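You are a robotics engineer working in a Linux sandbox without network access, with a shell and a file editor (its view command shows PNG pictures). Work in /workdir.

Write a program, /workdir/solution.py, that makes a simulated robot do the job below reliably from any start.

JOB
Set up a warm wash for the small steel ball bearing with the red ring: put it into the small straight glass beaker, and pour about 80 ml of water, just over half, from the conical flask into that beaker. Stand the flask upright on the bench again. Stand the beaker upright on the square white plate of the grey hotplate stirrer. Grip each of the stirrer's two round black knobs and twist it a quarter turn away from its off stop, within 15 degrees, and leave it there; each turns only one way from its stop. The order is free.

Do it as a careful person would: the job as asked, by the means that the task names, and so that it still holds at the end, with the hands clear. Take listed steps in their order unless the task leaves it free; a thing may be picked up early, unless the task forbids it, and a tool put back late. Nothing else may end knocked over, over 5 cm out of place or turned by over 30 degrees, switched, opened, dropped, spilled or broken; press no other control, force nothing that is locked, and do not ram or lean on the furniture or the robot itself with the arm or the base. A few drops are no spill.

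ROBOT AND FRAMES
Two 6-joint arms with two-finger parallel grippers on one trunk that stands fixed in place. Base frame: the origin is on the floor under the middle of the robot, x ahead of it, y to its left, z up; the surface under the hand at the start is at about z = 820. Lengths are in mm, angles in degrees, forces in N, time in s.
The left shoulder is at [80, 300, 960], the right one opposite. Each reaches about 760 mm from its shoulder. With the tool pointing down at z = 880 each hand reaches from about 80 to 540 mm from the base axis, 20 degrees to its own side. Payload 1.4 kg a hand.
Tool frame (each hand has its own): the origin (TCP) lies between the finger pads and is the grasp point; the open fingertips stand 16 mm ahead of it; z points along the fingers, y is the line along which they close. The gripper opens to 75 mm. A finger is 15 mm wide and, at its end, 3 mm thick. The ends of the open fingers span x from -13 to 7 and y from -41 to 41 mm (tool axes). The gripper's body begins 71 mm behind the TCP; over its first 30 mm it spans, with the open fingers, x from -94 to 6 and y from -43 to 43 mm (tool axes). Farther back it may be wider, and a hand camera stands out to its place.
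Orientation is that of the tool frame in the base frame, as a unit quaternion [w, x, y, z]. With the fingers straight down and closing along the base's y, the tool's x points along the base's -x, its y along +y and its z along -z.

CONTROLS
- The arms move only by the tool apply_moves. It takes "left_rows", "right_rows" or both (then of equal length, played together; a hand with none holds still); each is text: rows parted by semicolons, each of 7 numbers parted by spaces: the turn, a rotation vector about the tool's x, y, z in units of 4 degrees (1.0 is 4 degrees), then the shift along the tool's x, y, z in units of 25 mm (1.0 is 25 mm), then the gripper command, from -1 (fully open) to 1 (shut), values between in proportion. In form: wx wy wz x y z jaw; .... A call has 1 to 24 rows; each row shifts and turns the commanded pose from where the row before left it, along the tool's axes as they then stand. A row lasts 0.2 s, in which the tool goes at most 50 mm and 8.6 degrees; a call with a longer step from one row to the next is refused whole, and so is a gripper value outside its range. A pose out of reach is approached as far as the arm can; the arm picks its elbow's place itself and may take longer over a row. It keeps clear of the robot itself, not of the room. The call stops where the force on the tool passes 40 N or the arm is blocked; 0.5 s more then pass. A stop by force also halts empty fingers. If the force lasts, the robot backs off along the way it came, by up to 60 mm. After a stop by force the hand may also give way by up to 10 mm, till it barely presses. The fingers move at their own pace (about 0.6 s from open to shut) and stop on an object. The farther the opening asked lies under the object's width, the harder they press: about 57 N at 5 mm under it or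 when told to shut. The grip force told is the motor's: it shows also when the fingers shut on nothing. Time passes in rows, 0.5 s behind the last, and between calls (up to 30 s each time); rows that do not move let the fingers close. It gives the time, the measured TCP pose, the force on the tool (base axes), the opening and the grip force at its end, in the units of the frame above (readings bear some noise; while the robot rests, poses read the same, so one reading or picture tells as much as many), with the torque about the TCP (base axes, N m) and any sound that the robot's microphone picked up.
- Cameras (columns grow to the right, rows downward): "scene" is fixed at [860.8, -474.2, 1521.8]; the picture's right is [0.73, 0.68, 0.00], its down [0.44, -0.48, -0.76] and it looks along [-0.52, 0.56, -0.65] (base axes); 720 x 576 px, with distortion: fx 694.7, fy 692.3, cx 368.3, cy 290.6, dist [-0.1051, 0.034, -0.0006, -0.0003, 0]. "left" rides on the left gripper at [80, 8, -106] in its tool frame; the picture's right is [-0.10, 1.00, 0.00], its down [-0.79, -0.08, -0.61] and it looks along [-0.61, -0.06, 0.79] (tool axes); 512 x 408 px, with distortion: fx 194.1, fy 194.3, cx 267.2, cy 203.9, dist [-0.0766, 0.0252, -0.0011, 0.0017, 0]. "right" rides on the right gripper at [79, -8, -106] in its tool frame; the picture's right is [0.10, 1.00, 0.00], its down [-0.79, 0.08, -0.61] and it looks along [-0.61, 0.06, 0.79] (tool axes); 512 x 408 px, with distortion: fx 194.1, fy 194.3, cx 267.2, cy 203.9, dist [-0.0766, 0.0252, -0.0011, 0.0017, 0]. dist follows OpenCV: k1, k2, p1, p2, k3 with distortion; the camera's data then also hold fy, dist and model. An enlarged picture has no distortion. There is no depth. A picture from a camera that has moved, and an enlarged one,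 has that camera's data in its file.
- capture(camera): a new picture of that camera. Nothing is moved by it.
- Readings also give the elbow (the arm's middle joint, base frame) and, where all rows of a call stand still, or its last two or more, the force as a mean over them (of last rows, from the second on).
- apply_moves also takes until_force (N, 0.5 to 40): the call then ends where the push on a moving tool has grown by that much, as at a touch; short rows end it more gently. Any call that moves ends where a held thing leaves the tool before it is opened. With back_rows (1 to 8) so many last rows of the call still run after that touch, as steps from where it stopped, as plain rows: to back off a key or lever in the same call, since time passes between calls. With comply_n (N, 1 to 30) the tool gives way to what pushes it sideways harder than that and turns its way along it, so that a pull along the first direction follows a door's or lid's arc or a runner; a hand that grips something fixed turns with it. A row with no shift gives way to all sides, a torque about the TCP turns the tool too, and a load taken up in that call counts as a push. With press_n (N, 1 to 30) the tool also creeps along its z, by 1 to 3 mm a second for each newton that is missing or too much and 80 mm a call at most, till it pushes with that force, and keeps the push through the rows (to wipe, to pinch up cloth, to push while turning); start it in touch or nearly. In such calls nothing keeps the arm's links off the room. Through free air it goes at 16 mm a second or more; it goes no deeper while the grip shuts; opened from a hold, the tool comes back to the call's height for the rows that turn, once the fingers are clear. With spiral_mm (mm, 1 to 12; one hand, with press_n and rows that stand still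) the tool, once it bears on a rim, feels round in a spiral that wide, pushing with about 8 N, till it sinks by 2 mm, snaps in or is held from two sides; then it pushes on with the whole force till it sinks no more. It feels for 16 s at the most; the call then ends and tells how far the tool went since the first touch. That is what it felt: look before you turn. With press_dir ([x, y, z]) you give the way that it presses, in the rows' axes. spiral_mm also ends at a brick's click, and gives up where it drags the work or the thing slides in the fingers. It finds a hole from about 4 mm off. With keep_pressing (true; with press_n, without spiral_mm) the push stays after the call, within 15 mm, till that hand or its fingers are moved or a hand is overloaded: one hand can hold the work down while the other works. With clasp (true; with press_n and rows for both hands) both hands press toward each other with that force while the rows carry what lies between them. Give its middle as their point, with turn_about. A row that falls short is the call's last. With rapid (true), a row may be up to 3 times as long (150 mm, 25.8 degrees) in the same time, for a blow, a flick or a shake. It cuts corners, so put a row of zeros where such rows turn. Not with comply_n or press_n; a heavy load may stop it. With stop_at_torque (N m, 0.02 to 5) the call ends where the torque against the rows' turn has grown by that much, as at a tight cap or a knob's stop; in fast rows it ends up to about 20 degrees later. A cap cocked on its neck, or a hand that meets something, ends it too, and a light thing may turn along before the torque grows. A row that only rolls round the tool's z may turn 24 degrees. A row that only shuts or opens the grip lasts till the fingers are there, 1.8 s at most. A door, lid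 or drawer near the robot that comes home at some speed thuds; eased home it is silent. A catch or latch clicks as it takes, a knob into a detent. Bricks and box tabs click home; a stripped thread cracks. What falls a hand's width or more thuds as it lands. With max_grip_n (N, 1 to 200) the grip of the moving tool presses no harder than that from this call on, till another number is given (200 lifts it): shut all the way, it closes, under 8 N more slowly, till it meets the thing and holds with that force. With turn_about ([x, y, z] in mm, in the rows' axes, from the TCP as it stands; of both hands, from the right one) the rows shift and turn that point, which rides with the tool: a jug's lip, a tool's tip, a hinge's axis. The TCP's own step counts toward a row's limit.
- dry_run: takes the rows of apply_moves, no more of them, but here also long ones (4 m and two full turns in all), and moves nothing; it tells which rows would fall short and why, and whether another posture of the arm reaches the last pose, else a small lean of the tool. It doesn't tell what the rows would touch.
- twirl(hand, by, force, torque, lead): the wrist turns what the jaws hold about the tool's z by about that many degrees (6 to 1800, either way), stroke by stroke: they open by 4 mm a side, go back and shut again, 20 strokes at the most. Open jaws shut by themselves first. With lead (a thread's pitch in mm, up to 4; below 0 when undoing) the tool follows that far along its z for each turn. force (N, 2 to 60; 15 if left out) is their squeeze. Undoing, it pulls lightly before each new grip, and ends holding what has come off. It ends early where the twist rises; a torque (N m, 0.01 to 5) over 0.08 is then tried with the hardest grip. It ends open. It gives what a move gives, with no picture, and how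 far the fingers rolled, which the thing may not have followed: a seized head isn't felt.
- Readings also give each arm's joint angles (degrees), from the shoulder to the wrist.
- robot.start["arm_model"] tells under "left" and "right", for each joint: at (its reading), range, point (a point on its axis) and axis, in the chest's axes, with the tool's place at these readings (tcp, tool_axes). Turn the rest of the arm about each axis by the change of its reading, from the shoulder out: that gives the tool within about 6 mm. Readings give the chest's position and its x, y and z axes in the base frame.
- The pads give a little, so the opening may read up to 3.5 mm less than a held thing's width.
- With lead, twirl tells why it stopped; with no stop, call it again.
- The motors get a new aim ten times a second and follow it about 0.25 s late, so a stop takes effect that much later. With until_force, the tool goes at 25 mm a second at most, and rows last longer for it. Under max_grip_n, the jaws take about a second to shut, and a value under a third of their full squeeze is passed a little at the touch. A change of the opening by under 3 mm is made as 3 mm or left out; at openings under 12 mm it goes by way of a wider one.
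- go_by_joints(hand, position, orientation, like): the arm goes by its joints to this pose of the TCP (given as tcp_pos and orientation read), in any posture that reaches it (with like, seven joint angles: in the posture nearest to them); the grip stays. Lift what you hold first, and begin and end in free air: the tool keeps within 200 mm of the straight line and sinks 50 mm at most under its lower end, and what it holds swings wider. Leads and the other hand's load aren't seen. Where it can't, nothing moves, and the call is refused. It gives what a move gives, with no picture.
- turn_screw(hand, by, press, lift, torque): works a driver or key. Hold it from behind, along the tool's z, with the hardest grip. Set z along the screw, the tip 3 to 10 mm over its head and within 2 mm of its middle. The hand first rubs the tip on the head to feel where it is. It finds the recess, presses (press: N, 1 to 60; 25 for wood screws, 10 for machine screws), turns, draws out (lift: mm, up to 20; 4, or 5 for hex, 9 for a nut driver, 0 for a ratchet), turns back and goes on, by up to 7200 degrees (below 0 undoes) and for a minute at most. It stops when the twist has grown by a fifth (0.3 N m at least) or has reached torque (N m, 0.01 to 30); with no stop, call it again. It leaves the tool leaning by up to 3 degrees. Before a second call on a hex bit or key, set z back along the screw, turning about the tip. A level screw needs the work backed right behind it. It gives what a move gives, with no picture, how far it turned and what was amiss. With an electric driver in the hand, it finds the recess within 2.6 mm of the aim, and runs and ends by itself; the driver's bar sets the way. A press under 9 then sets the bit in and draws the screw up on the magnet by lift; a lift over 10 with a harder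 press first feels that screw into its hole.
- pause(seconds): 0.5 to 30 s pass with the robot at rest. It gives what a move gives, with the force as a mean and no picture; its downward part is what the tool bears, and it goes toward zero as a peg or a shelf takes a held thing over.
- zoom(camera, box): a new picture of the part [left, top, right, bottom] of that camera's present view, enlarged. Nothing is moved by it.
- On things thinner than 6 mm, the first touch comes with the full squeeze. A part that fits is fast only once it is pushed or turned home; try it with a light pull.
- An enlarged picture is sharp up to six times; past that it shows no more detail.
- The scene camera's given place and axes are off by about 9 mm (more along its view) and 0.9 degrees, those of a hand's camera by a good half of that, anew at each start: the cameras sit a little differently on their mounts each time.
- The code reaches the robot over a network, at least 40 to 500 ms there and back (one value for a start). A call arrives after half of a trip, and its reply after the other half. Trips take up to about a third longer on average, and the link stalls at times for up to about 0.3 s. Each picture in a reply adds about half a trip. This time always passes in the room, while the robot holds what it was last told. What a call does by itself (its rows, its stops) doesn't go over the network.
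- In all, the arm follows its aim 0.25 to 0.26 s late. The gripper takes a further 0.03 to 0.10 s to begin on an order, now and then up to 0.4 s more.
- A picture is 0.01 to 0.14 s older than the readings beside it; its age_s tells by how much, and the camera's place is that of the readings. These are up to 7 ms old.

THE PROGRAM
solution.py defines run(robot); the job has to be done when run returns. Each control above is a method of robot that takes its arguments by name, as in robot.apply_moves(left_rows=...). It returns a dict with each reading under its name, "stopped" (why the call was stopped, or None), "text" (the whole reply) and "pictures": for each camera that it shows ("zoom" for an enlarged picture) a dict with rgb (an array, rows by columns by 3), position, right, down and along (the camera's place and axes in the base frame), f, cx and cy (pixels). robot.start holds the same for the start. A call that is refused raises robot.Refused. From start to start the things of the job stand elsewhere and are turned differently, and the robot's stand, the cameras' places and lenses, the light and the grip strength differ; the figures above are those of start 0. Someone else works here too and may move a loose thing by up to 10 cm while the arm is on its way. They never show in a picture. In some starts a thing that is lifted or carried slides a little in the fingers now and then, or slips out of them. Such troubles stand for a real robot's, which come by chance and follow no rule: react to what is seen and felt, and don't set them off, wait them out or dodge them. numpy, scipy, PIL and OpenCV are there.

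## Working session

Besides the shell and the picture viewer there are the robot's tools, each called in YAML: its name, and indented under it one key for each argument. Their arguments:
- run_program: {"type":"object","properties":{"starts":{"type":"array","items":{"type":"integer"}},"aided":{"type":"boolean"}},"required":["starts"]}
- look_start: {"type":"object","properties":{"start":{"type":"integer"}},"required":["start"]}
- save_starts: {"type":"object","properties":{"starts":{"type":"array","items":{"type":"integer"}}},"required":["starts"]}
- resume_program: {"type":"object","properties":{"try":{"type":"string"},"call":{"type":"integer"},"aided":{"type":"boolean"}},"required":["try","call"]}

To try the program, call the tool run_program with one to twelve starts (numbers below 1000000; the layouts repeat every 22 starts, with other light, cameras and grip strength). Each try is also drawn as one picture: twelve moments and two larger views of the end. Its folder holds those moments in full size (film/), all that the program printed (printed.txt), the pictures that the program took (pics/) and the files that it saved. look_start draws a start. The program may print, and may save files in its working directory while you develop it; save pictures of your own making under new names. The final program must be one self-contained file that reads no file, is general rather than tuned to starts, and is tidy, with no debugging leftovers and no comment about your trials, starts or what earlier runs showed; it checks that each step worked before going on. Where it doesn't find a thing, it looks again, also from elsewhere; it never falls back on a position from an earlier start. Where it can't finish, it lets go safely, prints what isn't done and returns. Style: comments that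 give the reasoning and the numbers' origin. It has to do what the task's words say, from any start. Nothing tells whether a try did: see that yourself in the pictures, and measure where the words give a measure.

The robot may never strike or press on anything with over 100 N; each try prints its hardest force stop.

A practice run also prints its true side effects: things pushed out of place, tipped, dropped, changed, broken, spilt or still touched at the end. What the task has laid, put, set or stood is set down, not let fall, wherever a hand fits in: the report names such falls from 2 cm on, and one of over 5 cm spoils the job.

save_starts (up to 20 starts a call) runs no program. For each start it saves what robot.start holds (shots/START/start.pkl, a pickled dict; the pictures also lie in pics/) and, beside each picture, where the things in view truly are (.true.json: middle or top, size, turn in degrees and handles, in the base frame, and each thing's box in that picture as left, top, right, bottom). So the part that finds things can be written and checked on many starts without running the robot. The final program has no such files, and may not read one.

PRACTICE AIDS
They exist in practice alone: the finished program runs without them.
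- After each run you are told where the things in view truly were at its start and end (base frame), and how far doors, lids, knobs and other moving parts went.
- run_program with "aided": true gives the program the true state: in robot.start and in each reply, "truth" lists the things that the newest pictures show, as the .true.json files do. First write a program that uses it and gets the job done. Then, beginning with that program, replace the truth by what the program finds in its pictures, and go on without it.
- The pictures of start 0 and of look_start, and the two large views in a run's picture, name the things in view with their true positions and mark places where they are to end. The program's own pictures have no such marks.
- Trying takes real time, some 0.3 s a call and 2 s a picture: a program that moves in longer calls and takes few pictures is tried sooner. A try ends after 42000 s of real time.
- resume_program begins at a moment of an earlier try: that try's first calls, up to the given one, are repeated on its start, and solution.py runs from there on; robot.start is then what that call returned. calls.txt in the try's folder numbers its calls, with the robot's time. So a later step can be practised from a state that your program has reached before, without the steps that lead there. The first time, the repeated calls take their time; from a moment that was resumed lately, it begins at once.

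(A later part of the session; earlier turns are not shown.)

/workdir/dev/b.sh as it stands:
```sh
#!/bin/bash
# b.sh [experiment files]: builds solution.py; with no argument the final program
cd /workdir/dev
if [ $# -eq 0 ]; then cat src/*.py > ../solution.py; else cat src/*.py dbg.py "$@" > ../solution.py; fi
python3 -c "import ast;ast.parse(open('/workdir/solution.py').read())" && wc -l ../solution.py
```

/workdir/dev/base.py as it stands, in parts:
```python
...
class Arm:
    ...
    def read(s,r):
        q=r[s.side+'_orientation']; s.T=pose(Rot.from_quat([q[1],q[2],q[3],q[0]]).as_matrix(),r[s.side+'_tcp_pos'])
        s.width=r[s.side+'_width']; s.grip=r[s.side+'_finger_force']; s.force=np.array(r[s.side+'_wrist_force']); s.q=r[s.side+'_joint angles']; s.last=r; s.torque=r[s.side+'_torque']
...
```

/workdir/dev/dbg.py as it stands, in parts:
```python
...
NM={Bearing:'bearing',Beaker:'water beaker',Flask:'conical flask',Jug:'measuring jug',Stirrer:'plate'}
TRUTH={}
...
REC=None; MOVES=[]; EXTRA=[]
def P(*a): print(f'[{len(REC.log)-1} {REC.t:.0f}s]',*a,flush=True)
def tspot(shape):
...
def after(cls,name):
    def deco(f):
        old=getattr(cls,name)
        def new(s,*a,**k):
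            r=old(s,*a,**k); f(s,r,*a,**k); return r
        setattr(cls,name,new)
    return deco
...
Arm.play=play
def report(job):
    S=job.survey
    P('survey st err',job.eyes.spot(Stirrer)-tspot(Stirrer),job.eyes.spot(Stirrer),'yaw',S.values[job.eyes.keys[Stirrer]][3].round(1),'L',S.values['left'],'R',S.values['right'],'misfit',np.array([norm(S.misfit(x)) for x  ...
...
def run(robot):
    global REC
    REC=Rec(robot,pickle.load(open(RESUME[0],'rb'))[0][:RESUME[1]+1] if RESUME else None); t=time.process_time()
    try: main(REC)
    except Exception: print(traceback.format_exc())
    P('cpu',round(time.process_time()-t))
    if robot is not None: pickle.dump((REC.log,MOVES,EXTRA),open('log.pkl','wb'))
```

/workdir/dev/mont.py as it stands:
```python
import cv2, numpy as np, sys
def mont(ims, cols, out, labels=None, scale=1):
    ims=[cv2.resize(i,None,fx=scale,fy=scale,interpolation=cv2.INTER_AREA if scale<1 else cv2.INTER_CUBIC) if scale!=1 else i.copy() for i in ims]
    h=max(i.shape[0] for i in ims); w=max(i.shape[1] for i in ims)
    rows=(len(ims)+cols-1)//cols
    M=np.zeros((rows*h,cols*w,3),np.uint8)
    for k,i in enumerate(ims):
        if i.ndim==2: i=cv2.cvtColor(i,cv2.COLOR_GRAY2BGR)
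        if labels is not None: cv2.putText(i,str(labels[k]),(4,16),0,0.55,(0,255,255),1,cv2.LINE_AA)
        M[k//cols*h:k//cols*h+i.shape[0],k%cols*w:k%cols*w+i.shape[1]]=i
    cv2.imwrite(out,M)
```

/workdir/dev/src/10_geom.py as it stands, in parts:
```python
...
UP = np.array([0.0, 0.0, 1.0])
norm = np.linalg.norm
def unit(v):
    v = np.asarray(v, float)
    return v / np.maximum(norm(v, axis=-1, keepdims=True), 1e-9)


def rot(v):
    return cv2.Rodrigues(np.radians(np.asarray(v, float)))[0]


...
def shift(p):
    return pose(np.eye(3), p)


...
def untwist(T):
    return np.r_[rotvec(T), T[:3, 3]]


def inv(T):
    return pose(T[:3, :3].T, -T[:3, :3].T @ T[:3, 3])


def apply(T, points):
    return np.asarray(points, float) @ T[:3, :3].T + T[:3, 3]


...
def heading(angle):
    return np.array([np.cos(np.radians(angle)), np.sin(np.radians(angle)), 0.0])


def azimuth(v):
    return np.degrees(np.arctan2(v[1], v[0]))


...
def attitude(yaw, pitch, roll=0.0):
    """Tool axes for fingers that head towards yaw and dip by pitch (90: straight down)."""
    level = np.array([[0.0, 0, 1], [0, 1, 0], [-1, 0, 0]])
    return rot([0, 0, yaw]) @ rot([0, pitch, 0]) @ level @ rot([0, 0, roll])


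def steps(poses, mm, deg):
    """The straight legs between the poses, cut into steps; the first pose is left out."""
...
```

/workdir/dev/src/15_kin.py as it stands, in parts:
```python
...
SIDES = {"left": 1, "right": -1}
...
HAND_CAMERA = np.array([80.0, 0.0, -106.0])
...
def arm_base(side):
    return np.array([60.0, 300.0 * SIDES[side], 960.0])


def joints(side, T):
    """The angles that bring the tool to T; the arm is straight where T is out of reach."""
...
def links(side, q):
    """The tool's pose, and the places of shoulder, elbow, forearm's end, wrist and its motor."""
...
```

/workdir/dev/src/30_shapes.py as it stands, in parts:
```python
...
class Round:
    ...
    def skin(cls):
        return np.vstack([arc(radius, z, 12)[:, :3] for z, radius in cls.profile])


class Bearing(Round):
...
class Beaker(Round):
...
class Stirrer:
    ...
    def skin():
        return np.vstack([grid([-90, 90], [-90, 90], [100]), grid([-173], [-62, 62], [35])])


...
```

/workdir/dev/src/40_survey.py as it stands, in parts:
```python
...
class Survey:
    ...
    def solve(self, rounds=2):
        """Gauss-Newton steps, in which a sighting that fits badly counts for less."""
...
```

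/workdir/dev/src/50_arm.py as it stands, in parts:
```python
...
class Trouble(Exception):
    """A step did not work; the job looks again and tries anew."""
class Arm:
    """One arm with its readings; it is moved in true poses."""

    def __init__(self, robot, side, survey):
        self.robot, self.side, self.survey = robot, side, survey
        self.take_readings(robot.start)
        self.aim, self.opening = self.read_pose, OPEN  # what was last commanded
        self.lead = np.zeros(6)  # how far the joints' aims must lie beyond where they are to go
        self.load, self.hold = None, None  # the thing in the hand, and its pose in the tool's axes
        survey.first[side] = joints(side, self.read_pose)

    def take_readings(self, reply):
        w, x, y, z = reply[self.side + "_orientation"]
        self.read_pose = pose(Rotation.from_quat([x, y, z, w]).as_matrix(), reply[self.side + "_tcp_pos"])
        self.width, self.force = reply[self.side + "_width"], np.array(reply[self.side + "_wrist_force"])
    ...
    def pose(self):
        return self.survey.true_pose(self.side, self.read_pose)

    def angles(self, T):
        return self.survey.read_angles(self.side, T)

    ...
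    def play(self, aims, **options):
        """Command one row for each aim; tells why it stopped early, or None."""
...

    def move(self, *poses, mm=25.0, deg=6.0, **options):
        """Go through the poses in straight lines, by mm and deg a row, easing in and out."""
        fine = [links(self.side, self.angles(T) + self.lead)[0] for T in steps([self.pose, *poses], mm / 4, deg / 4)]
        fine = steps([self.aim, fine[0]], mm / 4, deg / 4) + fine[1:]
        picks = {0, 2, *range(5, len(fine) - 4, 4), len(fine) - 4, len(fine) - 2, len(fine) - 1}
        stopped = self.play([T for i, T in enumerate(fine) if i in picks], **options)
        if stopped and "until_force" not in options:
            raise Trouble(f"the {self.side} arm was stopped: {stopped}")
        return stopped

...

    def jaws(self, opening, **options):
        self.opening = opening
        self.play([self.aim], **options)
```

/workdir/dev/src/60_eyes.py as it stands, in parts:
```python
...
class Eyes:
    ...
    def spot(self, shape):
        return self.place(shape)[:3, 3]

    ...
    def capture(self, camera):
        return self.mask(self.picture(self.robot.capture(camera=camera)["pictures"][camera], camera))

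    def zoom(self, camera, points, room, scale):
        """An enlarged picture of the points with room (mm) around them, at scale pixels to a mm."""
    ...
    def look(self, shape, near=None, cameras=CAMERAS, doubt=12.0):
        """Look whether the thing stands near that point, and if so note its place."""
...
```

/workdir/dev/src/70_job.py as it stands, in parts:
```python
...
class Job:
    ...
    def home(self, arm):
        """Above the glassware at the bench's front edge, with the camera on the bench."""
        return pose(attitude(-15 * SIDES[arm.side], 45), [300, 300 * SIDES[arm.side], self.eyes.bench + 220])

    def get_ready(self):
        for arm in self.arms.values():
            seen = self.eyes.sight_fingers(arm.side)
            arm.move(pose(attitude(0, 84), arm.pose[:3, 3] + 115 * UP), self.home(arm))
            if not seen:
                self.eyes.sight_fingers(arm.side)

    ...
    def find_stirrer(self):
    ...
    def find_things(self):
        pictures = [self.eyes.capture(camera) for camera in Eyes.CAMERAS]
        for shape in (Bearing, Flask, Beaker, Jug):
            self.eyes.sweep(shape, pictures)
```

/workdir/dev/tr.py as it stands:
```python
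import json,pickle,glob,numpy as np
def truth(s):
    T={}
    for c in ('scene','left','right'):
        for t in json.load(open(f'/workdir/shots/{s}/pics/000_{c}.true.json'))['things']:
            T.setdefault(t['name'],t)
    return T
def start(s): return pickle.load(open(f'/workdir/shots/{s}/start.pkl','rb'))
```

run_program:
  starts: [9,8]
  aided: true

```text
start 9: the program ran to its end; ended at 93 s after 70 calls; force stops 0; side effects: bearing is still touched; water beaker is still touched; picture: runs/008_start9/film.png
truly, at the start (base frame, mm): bearing middle [442.0, 85.0, 826.0], turned -41.0 degrees; water beaker middle [482.0, 172.0, 867.0], turned 75.0 degrees; conical flask middle [477.0, -216.0, 892.0], turned -98.0 degrees; plate top [711.0, -15.0, 920.0], turned -90.0 degrees; stirrer plate heat dial middle [554.0, 30.0, 870.0], turned to 270.0 degrees (shut 270.0, open 0.0); stirrer plate stir dial middle [554.0, -60.0, 870.0], turned to 0.0 degrees (shut 0.0, open 180.0); measuring jug middle [535.0, 430.0, 892.0], turned 180.0 degrees; sponge middle [445.0, -650.0, 836.0]; stirring rod middle [415.0, 680.0, 823.0], turned -90.0 degrees; stirrer plate middle [695.0, -15.0, 870.0], turned -90.0 degrees; blue wipe middle [548.0, 698.0, 821.0], its own corners [[646.0, 823.0, 821.0], [430.0, 798.0, 821.0], [454.0, 579.0, 821.0], [670.0, 605.0, 821.0]], 100% lying open; ultrasonic bath middle [827.0, 350.0, 910.0], turned -90.0 degrees; bath lid middle [827.0, 350.0, 1016.0], turned -90.0 degrees
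truly, at the end (base frame, mm): bearing middle [476.0, 175.0, 944.0], turned -30.0 degrees; water beaker middle [476.0, 173.0, 920.0], turned 75.0 degrees; conical flask middle [477.0, -216.0, 892.0], turned -98.0 degrees; wet bench top top [625.0, -100.0, 820.0], turned -90.0 degrees; plate top [711.0, -15.0, 920.0], turned -90.0 degrees; stirrer plate heat dial middle [554.0, 30.0, 870.0], turned to 270.0 degrees (shut 270.0, open 0.0); stirrer plate stir dial middle [554.0, -60.0, 870.0], turned to 0.0 degrees (shut 0.0, open 180.0); measuring jug middle [535.0, 430.0, 892.0], turned 180.0 degrees; ultrasonic bath power button middle [737.0, 255.0, 846.0], slid to -0.0 (shut 0.0, open 2.0); stirrer plate middle [695.0, -15.0, 870.0], turned -90.0 degrees; ultrasonic bath timer knob middle [731.0, 316.0, 852.0], turned to 0.0 degrees (shut 0.0, open 270.0); bath lid middle [827.0, 350.0, 1016.0], turned -90.0 degrees; ultrasonic bath middle [827.0, 350.0, 910.0], turned -90.0 degrees; measuring cylinder middle [865.0, 80.0, 945.0], turned -90.0 degrees; sponge middle [445.0, -650.0, 836.0]
truly, parts that move: stirrer plate heat dial turns from 270 (shut) to 0 (open) degrees: 270 at the start, 270 to 270 on the way, 270 at the end; stirrer plate stir dial turns from 0 (shut) to 180 (open) degrees: 0 at the start, 0 to 0 on the way, 0 at the end; ultrasonic bath power button slides from 0 (shut) to 2 (open) mm: -0 at the start, -0 to -0 on the way, -0 at the end; ultrasonic bath timer knob turns from 0 (shut) to 270 (open) degrees: 0 at the start, 0 to 0 on the way, 0 at the end
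 [1.7, 0.8, -2.2])]
[33 37s]  look measuring jug [549.3 431.9 819.8] err [14.3  1.9 -0.2]
[33 37s] survey st err [ 1.   1.6 -0.2] [712.  -13.4 819.8] yaw 0.3 L [ 0.2 -0.1  0.3 -0.2  3.2  2.5 -2.1  0.8  1. ] R [-0.4 -0.3  0.  -1.   1.2 -3.   1.5 -0.4 -1.1] misfit [0.4 1.  1.9 2.9 1.4 2.4 0.8 0.9 2.9 0.3 0.5 0.5 0.3 1.1 0.5 0.7 1.  0.5 0.8 0.9 0.5]
[36 53s]  sight bearing [441.5  85.1 819.8] [('l', 0.99, 1.0, [1.7, -1.5, 0.0])]
[36 53s]  look bearing [443.1  83.6 819.8] err [ 1.1 -1.4 -0.2]
[44 62s] at [-0.1  0.1 -0.  -0.6 -0.2 -2.6] [-0.6  0.6  2.1]
[45 62s] at [-0.1  0.  -0.   0.1  0.1 -0.9] [0.7 0.5 3.5]
[46 64s] width 40.0 {'name': 'bearing', 'centre': [440.0, 83.0, 826.0], 'size': [42.0, 42.0, 12.0], 'yaw': -42.0, 'tilt': 0, 'foot_top_z': [820.0, 832.0]}
[48 66s] width 40.0 {'name': 'bearing', 'centre': [438.0, 84.0, 928.0], 'size': [42.0, 42.0, 12.0], 'yaw': -42.0, 'tilt': 2, 'foot_top_z': [921.0, 935.0]} [ 4.8 -0.9 10.5]
[55 71s]  sight beaker [481.4 174.5 819.8] [('s', 0.66, 0.82, [0.6, 1.8, -1.2]), ('l', 0.8, 0.97, [-0.1, 0.3, -0.4]), ('r', 0.74, 1.0, [1.3, 3.8, -2.1])]
[55 71s]  look beaker [481.3 175.1 819.8] err [-0.7  3.1 -0.2]
[58 75s] 100 err [-0.5  0.3  0.4] [-3.9  0.5 -2.7] bear [479.0, 173.0, 920.0] 0 beak [482.0, 172.0, 867.0] 0 40.0
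[60 78s] 80 err [0.5 0.2 1.9] [-2.5 -0.3 -1.3] bear [480.0, 173.0, 901.0] 1 beak [482.0, 172.0, 867.0] 0 40.0
[63 80s] 70 err [0.3 0.4 1.6] [-8.7  1.7 -0.3] bear [480.0, 174.0, 891.0] 0 beak [482.0, 171.0, 868.0] 0 40.0
[66 83s] 60 err [ 3.6 -0.5 10.7] [-1.9 -0.9  8.5] bear [484.0, 172.0, 891.0] 2 beak [485.0, 170.0, 867.0] 0 40.0
[68 85s] [484.0, 173.0, 891.0]
[69 91s] t: 90.7
left_tcp_pos: [482.6, 173.7, 902.2]
left_orientation: [0.157, 0.128, 0.978, -0.054]
left_wrist_force: [-0.4, -0.8, 1.5]
left_mean force: [0.21, -0.06, 1.05]
left_torque: [-0.01, 0.1, 0.0]
left_width: 40.3
left_finger_force: 0.0
left_joint angles: [15.1, 31.1, 0.0, 82.4, 47.6, 86.3, 0.8]
left_elbow: [211.1, 259.1, 1186.1]
right_tcp_pos: [299.1, -300.9, 1047.6]
right_orientation: [0.391, -0.1, 0.914, 0.045]
right_wrist_force: [1.4, 1.1, 2.2]
right_mean force: [1.57, 0.91, 2.15]
right_torque: [-0.03, -0.02, -0.01]
right_width: 75.1
right_finger_force: 0.1
right_joint angles: [-8.0, -37.2, 0.0, 123.3, 49.4, 75.1, -14.3]
right_elbow: [-77.9, -280.8, 1169.9]
left joints allow a turn about the tool's z of: [120.0, -120.0]
chest position: [-0.1, -0.1, 960.1]
chest axes: [[1.0, 0.0, 0.0001], [0.0, 1.0, 0.0], [-0.0001, 0.0, 1.0]]
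[70 93s] cpu 13

start 8: the program ran to its end; ended at 128 s after 91 calls; force stops 0; side effects: none; picture: runs/008_start8/film.png
truly, at the start (base frame, mm): bearing middle [437.0, 36.0, 826.0], turned -93.0 degrees; water beaker middle [435.0, 140.0, 867.0], turned -50.0 degrees; conical flask middle [470.0, -372.0, 892.0], turned -177.0 degrees; wet bench top top [625.0, -150.0, 820.0], turned -90.0 degrees; plate top [711.0, -65.0, 920.0], turned -90.0 degrees; stirrer plate heat dial middle [554.0, -20.0, 870.0], turned to 270.0 degrees (shut 270.0, open 0.0); stirrer plate stir dial middle [554.0, -110.0, 870.0], turned to 0.0 degrees (shut 0.0, open 180.0); measuring jug middle [535.0, 380.0, 892.0], turned 180.0 degrees; ultrasonic bath timer knob middle [731.0, 266.0, 852.0], turned to 0.0 degrees (shut 0.0, open 270.0); stirring rod middle [415.0, 630.0, 823.0], turned -90.0 degrees; ultrasonic bath power button middle [737.0, 205.0, 846.0], slid to -0.0 (shut 0.0, open 2.0); blue wipe middle [548.0, 648.0, 821.0], its own corners [[646.0, 773.0, 821.0], [430.0, 748.0, 821.0], [454.0, 529.0, 821.0], [670.0, 555.0, 821.0]], 100% lying open; sponge middle [445.0, -700.0, 836.0]; ultrasonic bath middle [827.0, 300.0, 910.0], turned -90.0 degrees; bath lid middle [827.0, 300.0, 1016.0], turned -90.0 degrees
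truly, at the end (base frame, mm): bearing middle [433.0, 130.0, 826.0], turned -74.0 degrees; water beaker middle [444.0, 272.0, 867.0], turned -55.0 degrees; conical flask middle [470.0, -372.0, 892.0], turned -177.0 degrees; wet bench top top [625.0, -150.0, 820.0], turned -90.0 degrees; plate top [711.0, -65.0, 920.0], turned -90.0 degrees; stirrer plate heat dial middle [554.0, -20.0, 870.0], turned to 270.0 degrees (shut 270.0, open 0.0); stirrer plate stir dial middle [554.0, -110.0, 870.0], turned to 0.0 degrees (shut 0.0, open 180.0); measuring jug middle [535.0, 380.0, 892.0], turned 180.0 degrees; ultrasonic bath power button middle [737.0, 205.0, 846.0], slid to -0.0 (shut 0.0, open 2.0); ultrasonic bath timer knob middle [731.0, 266.0, 852.0], turned to 0.0 degrees (shut 0.0, open 270.0); stirrer plate middle [695.0, -65.0, 870.0], turned -90.0 degrees; bath lid middle [827.0, 300.0, 1016.0], turned -90.0 degrees; ultrasonic bath middle [827.0, 300.0, 910.0], turned -90.0 degrees; measuring cylinder middle [865.0, 30.0, 945.0], turned -90.0 degrees
truly, parts that move: stirrer plate heat dial turns from 270 (shut) to 0 (open) degrees: 270 at the start, 270 to 270 on the way, 270 at the end; stirrer plate stir dial turns from 0 (shut) to 180 (open) degrees: 0 at the start, 0 to 0 on the way, 0 at the end; ultrasonic bath timer knob turns from 0 (shut) to 270 (open) degrees: 0 at the start, 0 to 0 on the way, 0 at the end; ultrasonic bath power button slides from 0 (shut) to 2 (open) mm: -0 at the start, -0 to -0 on the way, -0 at the end
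8 136.9 820.3] [('s', 0.35, 0.92, [1.8, 22.1, -2.1]), ('l', 0.24, 0.94, [2.3, -20.8, -1.0]), ('r', 0.28, 1.0, [-17.1, 4.9, 1.0])]
[61 92s] 100 err [ 0.6 -0.7  2.1] [ 3.2 -0.9  2.5] bear [433.0, 131.0, 912.0] 3 beak [436.0, 187.0, 867.0] 0 9.4
[63 95s] 80 err [ -4.3  -0.7 -11.9] [-1.4 -0.7 -0.2] bear [426.0, 129.0, 877.0] 5 beak [438.0, 213.0, 878.0] 37 9.4
[66 99s] 70 err [ -2.2   2.5 -10.2] [ 1.7 -0.8 -1.1] bear [428.0, 134.0, 869.0] 6 beak [444.0, 272.0, 867.0] 0 9.4
[69 102s] 60 err [ 0.   0.7 -4.3] [ 3.2 -0.3 -0.2] bear [431.0, 132.0, 865.0] 5 beak [444.0, 272.0, 867.0] 0 9.4
[71 105s] 55 err [-0.6 -0.2 -2.9] [ 4.8 -1.6 -0.8] bear [431.0, 131.0, 862.0] 4 beak [444.0, 272.0, 867.0] 0 9.4
[74 107s] 50 err [-0.4  0.5 -0.8] [-0.4 -0.7 -1.8] bear [431.0, 131.0, 859.0] 4 beak [444.0, 272.0, 867.0] 0 9.4
[76 110s] 45 err [ 1.3 -0.5  3.6] [-0.9  0.2  1.8] bear [433.0, 130.0, 859.0] 4 beak [444.0, 272.0, 867.0] 0 9.4
[79 113s] 40 err [-0.4  0.3 -0.3] [-0.3  0.2  0.7] bear [431.0, 131.0, 850.0] 4 beak [444.0, 272.0, 867.0] 0 9.4
[80 115s] 35 err [ 0.1  0.1 -0.3] [ 1.9 -1.3  1.1] bear [431.0, 131.0, 844.0] 4 beak [444.0, 272.0, 867.0] 0 9.4
[82 116s] 30 err [-0.8  0.  -0.7] [ 0.5 -1.1  1.3] bear [431.0, 131.0, 839.0] 4 beak [444.0, 272.0, 867.0] 0 9.4
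[83 118s] 25 err [-0.3 -0.1  0.2] [ 0.9 -0.8  0.4] bear [431.0, 131.0, 835.0] 4 beak [444.0, 272.0, 867.0] 0 9.4
[85 120s] 20 err [-0.8 -0.3 -0.2] [0.  0.2 2. ] bear [431.0, 131.0, 830.0] 4 beak [444.0, 272.0, 867.0] 0 9.4
[87 122s] 15 err [ 1.3 -0.9  2.1] [ 0.1 -0.3  2.3] bear [433.0, 130.0, 827.0] 3 beak [444.0, 272.0, 867.0] 0 9.4
[89 124s] [433.0, 130.0, 827.0]
[90 126s] t: 125.7
left_tcp_pos: [439.1, 150.9, 842.9]
left_orientation: [0.099, 0.196, 0.975, -0.028]
left_wrist_force: [-0.2, 0.0, -0.3]
left_mean force: [-0.76, 0.19, -1.46]
left_torque: [0.0, -0.07, -0.03]
left_width: 15.7
left_finger_force: 0.1
left_joint angles: [21.1, 33.7, 0.0, 91.5, 42.9, 88.8, -1.5]
left_elbow: [215.0, 240.1, 1179.8]
right_tcp_pos: [301.8, -299.0, 1042.9]
right_orientation: [0.375, -0.103, 0.919, 0.068]
right_wrist_force: [1.8, -0.6, 2.5]
right_mean force: [1.32, -0.05, 1.7]
right_torque: [-0.07, -0.04, 0.02]
right_width: 74.9
right_finger_force: 0.0
right_joint angles: [-9.4, -34.5, 0.0, 122.3, 50.4, 71.8, -15.3]
right_elbow: [-68.1, -278.9, 1177.1]
left joints allow a turn about the tool's z of: [120.0, -120.0]
chest position: [-0.0, -0.1, 960.2]
chest axes: [[1.0, 0.0, 0.0], [0.0, 1.0, 0.0], [0.0, 0.0, 1.0]]
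[91 128s] cpu 13
```

```bash
cd /workdir && sed -n 18,32p runs/008_start8/printed.txt | cut -c1-260; ls runs/008_start8/pics runs/008_start9/pics | grep png | tr '\n' ' '
```

```text
[33 41s] survey st err [ 1.8 -1.4  0.3] [712.8 -66.4 820.3] yaw 0.0 L [ 0.5 -0.1  0.3  5.2  0.4  1.2 -0.5  1.4  0. ] R [-0.2 -0.1  0.1  0.9 -1.3 -3.2  0.2 -2.  -0.6] misfit [0.8 0.5 2.3 2.  1.7 1.8 0.6 1.2 2.3 0.7 0.4 0.5 1.7 0.5 1.7 0.8 0.8 1.1 0.7 0.5 1. ]
[37 61s]  sight bearing [437.4  35.  820.3] [('s', 1.0, 0.74, [2.0, -2.0, 1.1]), ('l', 0.99, 0.93, [1.1, -1.6, 0.5])]
[37 61s]  look bearing [438.8  33.1 820.3] err [ 1.8 -2.9  0.3]
[44 71s] at [ 0.  -0.7  0.1 -3.4 -0.5 -8.3] [-4.3  2.1  3.3]
[47 75s] at [-0.1 -0.4 -0.  -3.4 -0.2 -7.9] [-2.7  0.7 11.4]
[48 76s] width 9.8 {'name': 'bearing', 'centre': [440.0, 31.0, 826.0], 'size': [42.0, 42.0, 12.0], 'yaw': -82.0, 'tilt': 0, 'foot_top_z': [820.0, 832.0]}
[50 79s] width 9.8 {'name': 'bearing', 'centre': [442.0, 30.0, 904.0], 'size': [42.0, 42.0, 12.0], 'yaw': -83.0, 'tilt': 3, 'foot_top_z': [896.0, 912.0]} [  3.6 -12.9  23.9]
[58 86s]  sight beaker [436.8 136.9 820.3] [('s', 0.35, 0.92, [1.8, 22.1, -2.1]), ('l', 0.24, 0.94, [2.3, -20.8, -1.0]), ('r', 0.28, 1.0, [-17.1, 4.9, 1.0])]
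[61 92s] 100 err [ 0.6 -0.7  2.1] [ 3.2 -0.9  2.5] bear [433.0, 131.0, 912.0] 3 beak [436.0, 187.0, 867.0] 0 9.4
[63 95s] 80 err [ -4.3  -0.7 -11.9] [-1.4 -0.7 -0.2] bear [426.0, 129.0, 877.0] 5 beak [438.0, 213.0, 878.0] 37 9.4
[66 99s] 70 err [ -2.2   2.5 -10.2] [ 1.7 -0.8 -1.1] bear [428.0, 134.0, 869.0] 6 beak [444.0, 272.0, 867.0] 0 9.4
[69 102s] 60 err [ 0.   0.7 -4.3] [ 3.2 -0.3 -0.2] bear [431.0, 132.0, 865.0] 5 beak [444.0, 272.0, 867.0] 0 9.4
[71 105s] 55 err [-0.6 -0.2 -2.9] [ 4.8 -1.6 -0.8] bear [431.0, 131.0, 862.0] 4 beak [444.0, 272.0, 867.0] 0 9.4
[74 107s] 50 err [-0.4  0.5 -0.8] [-0.4 -0.7 -1.8] bear [431.0, 131.0, 859.0] 4 beak [444.0, 272.0, 867.0] 0 9.4
[76 110s] 45 err [ 1.3 -0.5  3.6] [-0.9  0.2  1.8] bear [433.0, 130.0, 859.0] 4 beak [444.0, 272.0, 867.0] 0 9.4
000_left.png 000_right.png 000_scene.png 001_zoom.png 003_zoom.png 006_scene.png 007_zoom.png 008_zoom.png 009_zoom.png 012_zoom.png 015_zoom.png 019_zoom.png 022_zoom.png 024_scene.png 025_left.png 026_right.png 027_zoom.png 028_zoom.png 029_zoom.png 030_zoom.png 032_zoom.png 033_zoom.png 034_zoom.png 035_zoom.png 036_zoom.png 037_zoom.png 039_zoom.png 040_zoom.png 044_zoom.png 045_zoom.png 059_zoom.png 062_left.png 068_zoom.png 069_zoom.png 070_zoom.png 072_left.png 081_zoom.png 084_zoom.png 090_zoom.png 096_zoom.png 099_zoom.png 103_zoom.png 106_zoom.png 000_left.png 000_right.png 000_scene.png 001_zoom.png 003_zoom.png 006_scene.png 007_zoom.png 008_zoom.png 009_zoom.png 012_zoom.png 015_zoom.png 019_zoom.png 022_zoom.png 024_scene.png 025_left.png 026_right.png 027_zoom.png 028_zoom.png 029_zoom.png 030_zoom.png 031_zoom.png 032_zoom.png 033_zoom.png 035_zoom.png 036_zoom.png 037_zoom.png 038_zoom.png 039_zoom.png 043_zoom.png 056_zoom.png 058_left.png 063_zoom.png 064_zoom.png 065_zoom.png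 066_left.png 075_zoom.png 078_zoom.png 079_zoom.png 
```

View /workdir/runs/008_start8/film.png

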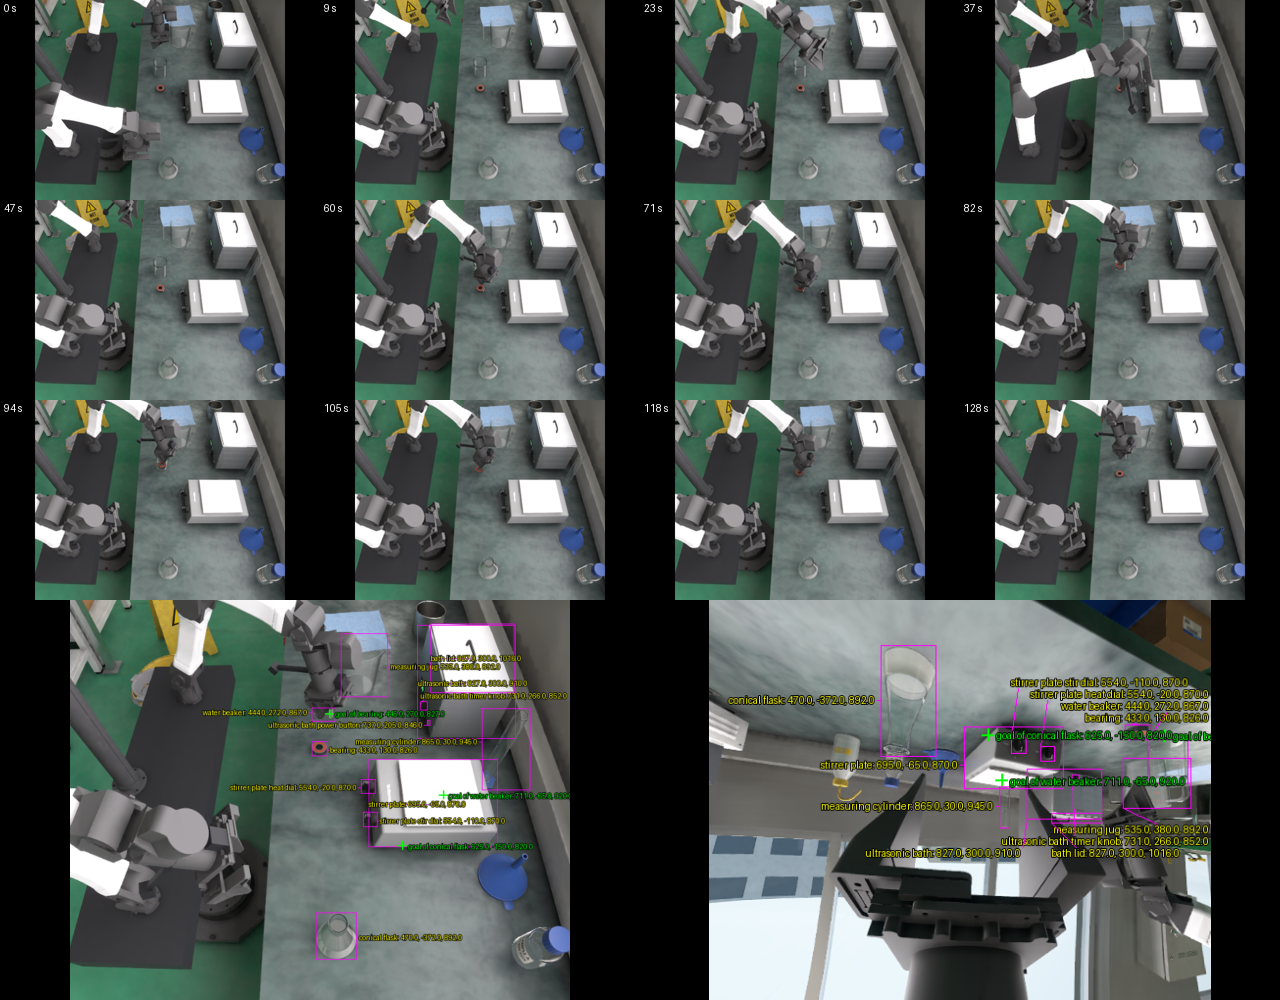

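```bash
cd /workdir/dev && cat > t12.py <<'E'
from lib import *
D=np.eye(6); D[2,1]=-1; D[3,2]=-1
for run in sys.argv[1:]:
  log,M,_=pickle.load(open(f'../runs/{run}/log.pkl','rb'))
  for side in SIDES:
    mv=[m for m in M if m[0]==side]
    if len(mv)<8: continue
    out=[]
    for j in range(6):
        best=None
        for d in np.arange(0,2,.02):
            x=(D@mv[0][1][0])[j]; pr=[]
            for m in mv:
                for q in m[1]:
                    a=(D@q)[j]; x=np.clip(x,a-d,a+d)
                pr.append((D@m[2])[j]-x)
            pr=np.array(pr); c=np.median(pr); s=np.mean(abs(pr-c))
            if best is None or s<best[0]: best=(s,d,c)
            if d==0: s0=s
        out.append(f'd{best[1]:.2f} off{best[2]:.2f} res{best[0]:.2f}/{s0:.2f}')
    print(run,side,len(mv),' | '.join(out))
    if len(sys.argv)==2:
      for m in mv: print(D@(m[2]-m[1][-1]),'  last',D@(m[1][-1]-m[1][max(-4,-len(m[1]))]))
E
python3 t12.py 008_start9; python3 t12.py 008_start8 007_start9
python3 - <<'E'
from mont import *
mont([cv2.imread(f'/workdir/runs/008_start9/pics/{n}.png')[::-1,::-1] for n in ('056_zoom','066_left','078_zoom')]+[cv2.resize(cv2.imread('/workdir/runs/008_start9/pics/079_zoom.png'),(512,410))],2,'out/a.png')
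E
```

```text
008_start9 left 31 d0.22 off0.05 res0.06/0.15 | d0.86 off-0.26 res0.34/0.63 | d0.34 off0.06 res0.28/0.42 | d0.20 off-0.20 res0.22/0.31 | d0.32 off0.12 res0.09/0.14 | d0.18 off-0.05 res0.07/0.14
[-0.37 -0.31  0.37 -0.35  0.55 -0.2 ]   last [ 3.26  9.21 -5.7   2.45 -5.02  3.51]
[ 0.35  0.59 -0.24 -0.01  0.45 -0.35]   last [ -2.12 -14.75  21.97  -9.66  -1.62  11.29]
[ 0.16  0.17  0.18  0.15 -0.18  0.36]   last [ -0.22  -0.03  -0.04  -1.66   1.05 -11.51]
[-0.18 -0.17  0.31  0.46  0.26 -0.64]   last [ 8.66  4.28 -2.29 -3.42 -6.22 11.96]
[ 0.08  0.6   0.4  -0.29  0.    0.06]   last [-0.   -1.87 -5.47  7.33  0.   -0.  ]
[ 0.1   0.81  0.11 -0.08 -0.    0.05]   last [-0.08 -0.6  -0.4   0.29 -0.   -0.06]
[ 0.16  0.36 -0.24 -0.12  0.1   0.09]   last [-0.15 -1.15  1.79 -0.77  0.03 -0.12]
[ 0.25 -0.44  0.16 -0.3   0.02  0.15]   last [ 0.01  0.92 -0.4   0.33 -0.11  0.02]
[ 0.3  -1.18  0.69 -0.56 -0.01  0.15]   last [-0.1   0.8  -0.4   0.18  0.08 -0.05]
[ 0.24 -0.1   0.52 -0.38  0.03  0.12]   last [-0.04 -0.32 -2.11  2.82  0.03 -0.  ]
[ 0.29  0.29  0.14  0.04 -0.14  0.13]   last [ 0.01 -0.34 -0.36  0.08 -0.01  0.03]
[ 0.25  0.51  0.02  0.18 -0.09  0.06]   last [-0.05 -0.39  0.38 -0.41  0.17 -0.01]
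[ 0.17  0.45 -0.   -0.1   0.02  0.1 ]   last [ 0.04 -0.21  0.11 -0.14 -0.05  0.07]
[ 0.2   0.67  0.42 -0.5  -0.02  0.  ]   last [ 0.05 -0.77 -1.08  2.11 -0.08 -0.03]
[ 0.18  0.81  0.41 -0.63  0.08 -0.03]   last [ 0.05 -0.17 -0.39  0.67 -0.07  0.06]
[ 0.17  0.78  0.42 -0.46 -0.47 -0.13]   last [0. 0. 0. 0. 0. 0.]
[ 0.28 -1.08 -0.43  0.   -0.6  -0.01]   last [ 0.01  0.32  9.01 -9.38  0.16  0.04]
[-0.18 -0.8  -0.26 -0.25 -0.07 -0.08]   last [ 3.76 -0.28  1.41 -0.5   0.12  0.01]
[-0.13 -1.24 -0.6  -0.13 -0.14 -0.1 ]   last [ 0.38  1.47  0.68 -0.24  0.06  0.08]
[-0.04 -1.17 -0.68 -0.06 -0.23 -0.1 ]   last [-0.05  0.44  0.33 -0.13  0.06  0.03]
[-0.13 -0.88 -0.03 -0.55 -0.14 -0.18]   last [-0.02 -0.07 -2.97  3.01  0.05  0.02]
[-0.08 -0.55 -0.47 -0.27 -0.22 -0.2 ]   last [ 0.   -0.36 -0.57  0.42  0.01  0.08]
[-0.13 -0.25  0.52 -0.87 -0.13 -0.14]   last [-0.03 -0.38 -1.51  1.82  0.03  0.01]
[-0.12  0.29  0.04 -0.33 -0.01 -0.19]   last [-0.   -0.63 -0.55  0.32 -0.02 -0.05]
[-0.06  0.58 -0.22 -0.24  0.   -0.24]   last [-0.01 -0.74 -1.06  1.3  -0.1   0.04]
[ 0.02  0.87 -0.35 -0.13 -0.07 -0.24]   last [-0.07 -0.83  0.74 -0.62 -0.13  0.11]
[ 0.02  1.18  1.38 -1.47  0.02 -0.23]   last [-0.07 -0.6  -1.26  1.63  0.06 -0.01]
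[ 0.07  2.5   1.55 -1.18  0.04 -0.15]   last [-0.09 -0.6  -1.6   1.23 -0.02 -0.02]
[-0.06 -0.01 -0.31  0.32  0.02 -0.06]   last [ 0.04  1.51  1.32 -1.1   0.02 -0.09]
[-0.08 -0.06 -0.19  0.25  0.03 -0.08]   last [0. 0. 0. 0. 0. 0.]
[-0.1   0.33 -1.48  0.48  0.05  0.09]   last [ 0.01 -0.54  6.14 -6.32 -0.02 -0.  ]
008_start8 left 47 d0.42 off-0.15 res0.10/0.14 | d0.80 off-0.11 res0.47/0.80 | d0.28 off0.01 res0.39/0.48 | d0.52 off-0.11 res0.47/0.62 | d0.38 off-0.13 res0.11/0.18 | d0.12 off-0.06 res0.10/0.13
```

View /workdir/dev/out/a.png

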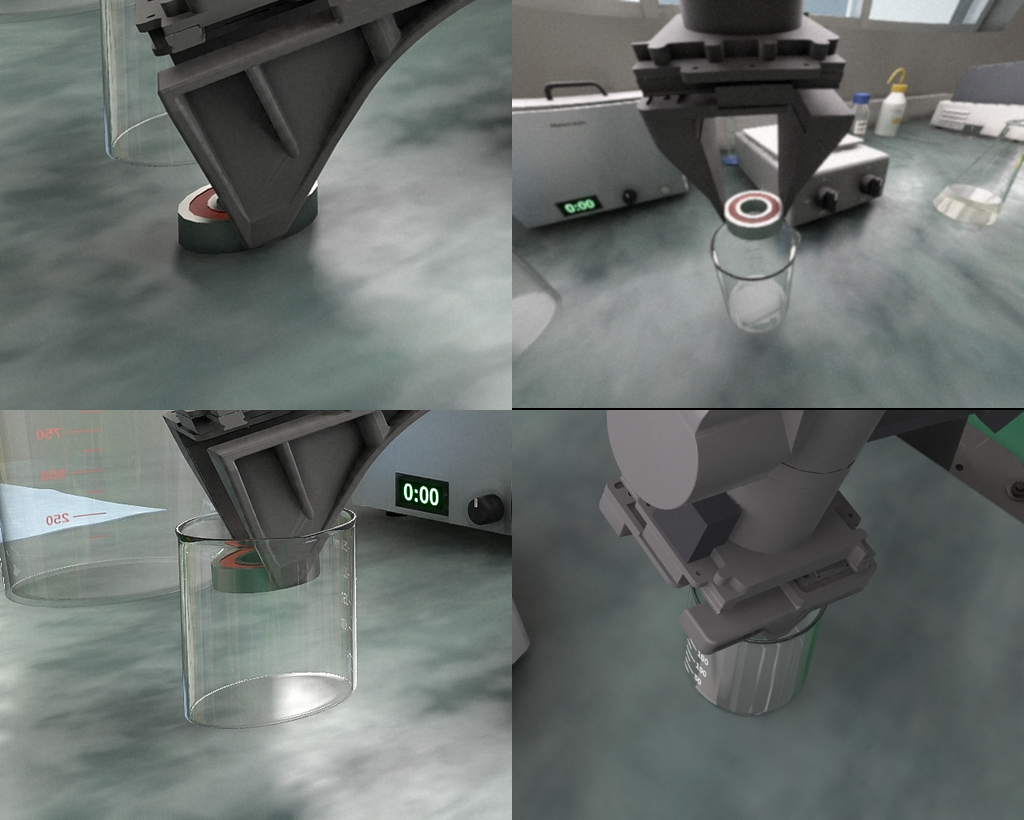

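```bash
cd /workdir/dev && python3 - <<'E'
p='src/50_arm.py'; s=open(p).read()
s=s.replace('''        self.lead = np.zeros(6)  # how far the joints' aims must lie beyond where they are to go
''','')
s=s.replace('''    """One arm with its readings; it is moved in true poses."""
''','''    """One arm with its readings; it is moved in true poses."""

    # From the angles used here to those of the motors, each of which rides on the link before.
    MOTORS = np.eye(6) - np.diag([0, 1, 1, 0, 0], -1)
    FRICTION = np.array([0.2, 0.7, 0.3, 0.2, 0.15, 0.1])  # degrees by which a motor trails its aim
''')
i=s.index('    def move(self'); j=s.index('    def jaws(')
s=s[:i]+'''    def lead(self, poses):
        """Aims that lie beyond the poses by what friction will hold each joint back."""
        last = self.MOTORS @ joints(self.side, self.read_pose)
        push, aims = self.MOTORS @ joints(self.side, self.aim) - last, []
        for T in poses:
            motors = self.MOTORS @ self.angles(T)
            way, last = motors - last, motors
            missing = self.FRICTION * np.sign(way) - push
            # A push that proved to be needed beyond the usual one fades only over some degrees.
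            push = np.clip(push + missing * np.minimum(abs(way) / np.where(missing * way > 0, 0.1, 6), 1), -3, 3)
            aims.append(links(self.side, np.linalg.solve(self.MOTORS, motors + push))[0])
        return aims

    def move(self, *poses, mm=25.0, deg=6.0, **options):
        """Go through the poses in straight lines, by mm and deg a row, easing in and out."""
        fine = self.lead(steps([self.pose, *poses], mm / 4, deg / 4))
        picks = {0, 2, *range(5, len(fine) - 4, 4), len(fine) - 4, len(fine) - 2, len(fine) - 1}
        stopped = self.play(steps([self.aim] + [T for i, T in enumerate(fine) if i in picks], 45, 8.4), **options)
        if stopped and "until_force" not in options:
            raise Trouble(f"the {self.side} arm was stopped: {stopped}")
        return stopped

    def settle(self, T, mm=1.5, tries=3):
        """Push the soft joints on until the tool stands within mm of T."""
        for _ in range(tries):
            miss = untwist(inv(self.pose) @ T)
            if norm(miss[3:]) < mm and norm(miss[:3]) < mm / 2:
                return
            self.move(T)

'''+s[j:]
open(p,'w').write(s)
p='dbg.py'; s=open(p).read()
s=s.replace('''def report(job):''','''MISS=[]
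@after(Arm,'move')
def _(s,r,*poses,**k): MISS.append(round(float(norm(s.pose[:3,3]-poses[-1][:3,3])),1))
def tt(shape):
    t=TRUTH.get(NM[shape],{}); return {k:v for k,v in t.items() if k not in ('name','size','box','yaw','foot_top_z')}
def report(job):''')
s=s.replace("P('cpu',round(time.process_time()-t))","P('cpu',round(time.process_time()-t),'miss',np.percentile(MISS,[50,90,100]))")
s=s.replace("def P(*a): print(f'[{len(REC.log)-1} {REC.t:.0f}s]',*a,flush=True)","DBG=open('dbg.txt','w')\ndef P(*a): print(f'[{len(REC.log)-1} {REC.t:.0f}s]',*a,flush=True,file=DBG)")
open(p,'w').write(s)
E
cat > e7.py <<'E'
def main(robot):
    job=Job(robot); job.get_ready(); job.find_stirrer(); job.find_things(); report(job)
    E=job.eyes; a=job.arms['left']; wall=TRUTH['bearing']['centre'][1]<60
    b=E.spot(Bearing); k=E.spot(Beaker); pitch=80 if wall else 73
    R=attitude(azimuth(b-arm_base('left'))+(25 if wall else 0),pitch)
    hold=np.array([-1,-15.5 if wall else 0,12.5])
    def G(): return pose(R,E.spot(Bearing)+6*UP-R@hold)
    a.opening=30 if wall else 66
    a.move(shift(120*UP)@G(),shift(20*UP)@G()); a.settle(shift(20*UP)@G())
    E.look(Bearing,cameras=('left',),doubt=8)
    a.settle(shift(14*UP)@G(),1.0); E.zoom('right',E.spot(Bearing)+Bearing.skin(),20,9); E.zoom('left',E.spot(Bearing)+Bearing.skin(),20,9)
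    a.move(G(),mm=8); P('at',untwist(inv(G())@a.pose),a.force); a.settle(G(),1.0,1); P('at',untwist(inv(G())@a.pose),a.force)
    E.zoom('right',E.spot(Bearing)+Bearing.skin(),20,9); E.zoom('left',E.spot(Bearing)+Bearing.skin(),20,9)
    a.jaws(0); P('width',a.width,tt(Bearing))
    a.move(shift(120*UP)@G()); P('width',a.width,tt(Bearing),apply(inv(a.pose),TRUTH['bearing']['centre']))
    R2=attitude(azimuth(k-arm_base('left')),73); h2=np.array([0,-6 if wall else 0,12.5])
    def H(z): return pose(R2,E.spot(Beaker)+z*UP-R2@h2)
    a.move(H(125)); a.settle(H(125)); E.look(Beaker,cameras=('left',))
    for z in (105,80,70,60,55,50,45,40,35,30) if wall else (105,85):
        a.move(H(z),mm=8); a.settle(H(z),1.5,1)
        e=a.pose[:3,3]-H(z)[:3,3]
        P(z,'err',e,a.force,tt(Bearing),tt(Beaker),a.width)
        if e[2]>3: a.move(shift(8*UP)@a.pose); break
    E.zoom('right',E.spot(Beaker)+Beaker.skin(),30,9)
    P(tt(Bearing)); a.jaws(a.width+6); P(a.width,tt(Bearing),tt(Beaker))
    a.move(H(130),job.home(a))
    # watch from the side
    a.opening=75; k=E.spot(Beaker); R=attitude(azimuth(k-arm_base('left'))-25,38); a.move(pose(R,k+25*UP-R@(HAND_CAMERA+290*unit([-.2,0,1]))))
    r=job.arms['right']; f=E.spot(Flask); yaw=azimuth(f-arm_base('right')); R=attitude(yaw,15)
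    def F(back=0,up=0): return pose(R,E.spot(Flask)+(120+up)*UP-back*heading(yaw))
    r.move(F(30,70),F(45)); E.look(Flask,cameras=('scene','right')); E.capture('right'); r.move(F(),mm=12); r.settle(F()); r.jaws(0); P(r.width,tt(Flask),r.force)
    E.capture('right'); hold=inv(r.pose)@shift(E.spot(Flask)); r.load=Flask
    r.move(F(0,40),mm=10); P(untwist(inv(F(0,40))@r.pose),r.force); r.settle(F(0,40)); P(tt(Flask),apply(r.pose@hold,[0,0,72.5]),r.force)
    yaw=azimuth(k-arm_base('right')); d=heading(yaw+90)
    def T(t):
        lip=k+UP*np.interp(t,[0,60],[175,128])-d*np.interp(t,[0,60],[75,10])
        return pose(rot(-t*heading(yaw))@rot([0,0,yaw-azimuth(f-arm_base('right'))]),lip)@shift(-145*UP-17*heading(azimuth(f-arm_base('right'))+90))@inv(hold)
    r.move(T(0),mm=15); r.settle(T(0)); r.move(*[T(t) for t in range(5,56,5)],mm=10,deg=3); r.settle(T(55))
    for t in [55,60,64,68,70,72,74,76,78,80,82,84,86,88]:
        r.move(T(t),deg=1); robot.pause(seconds=1.5)
        p=E.zoom('left',k+Beaker.skin(),10,9); q=E.zoom('scene',k+Beaker.skin()+[0,0,40]-50*d,60,9)
        P(t,round(np.degrees(np.arccos((r.pose@hold)[2,2])),1),r.pose[:3,3]-T(t)[:3,3],apply(r.pose@hold,[0,0,72.5]),tt(Flask),tt(Beaker),r.force)
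    r.move(*[T(t) for t in range(80,-1,-5)],mm=10,deg=3); r.move(F(0,40),mm=15); r.move(F(0,-1),mm=8); P(tt(Flask)); r.jaws(75); r.move(F(45),F(30,70),job.home(r)); E.capture('scene')
E
./b.sh e7.py
```

```text
996 ../solution.py
```

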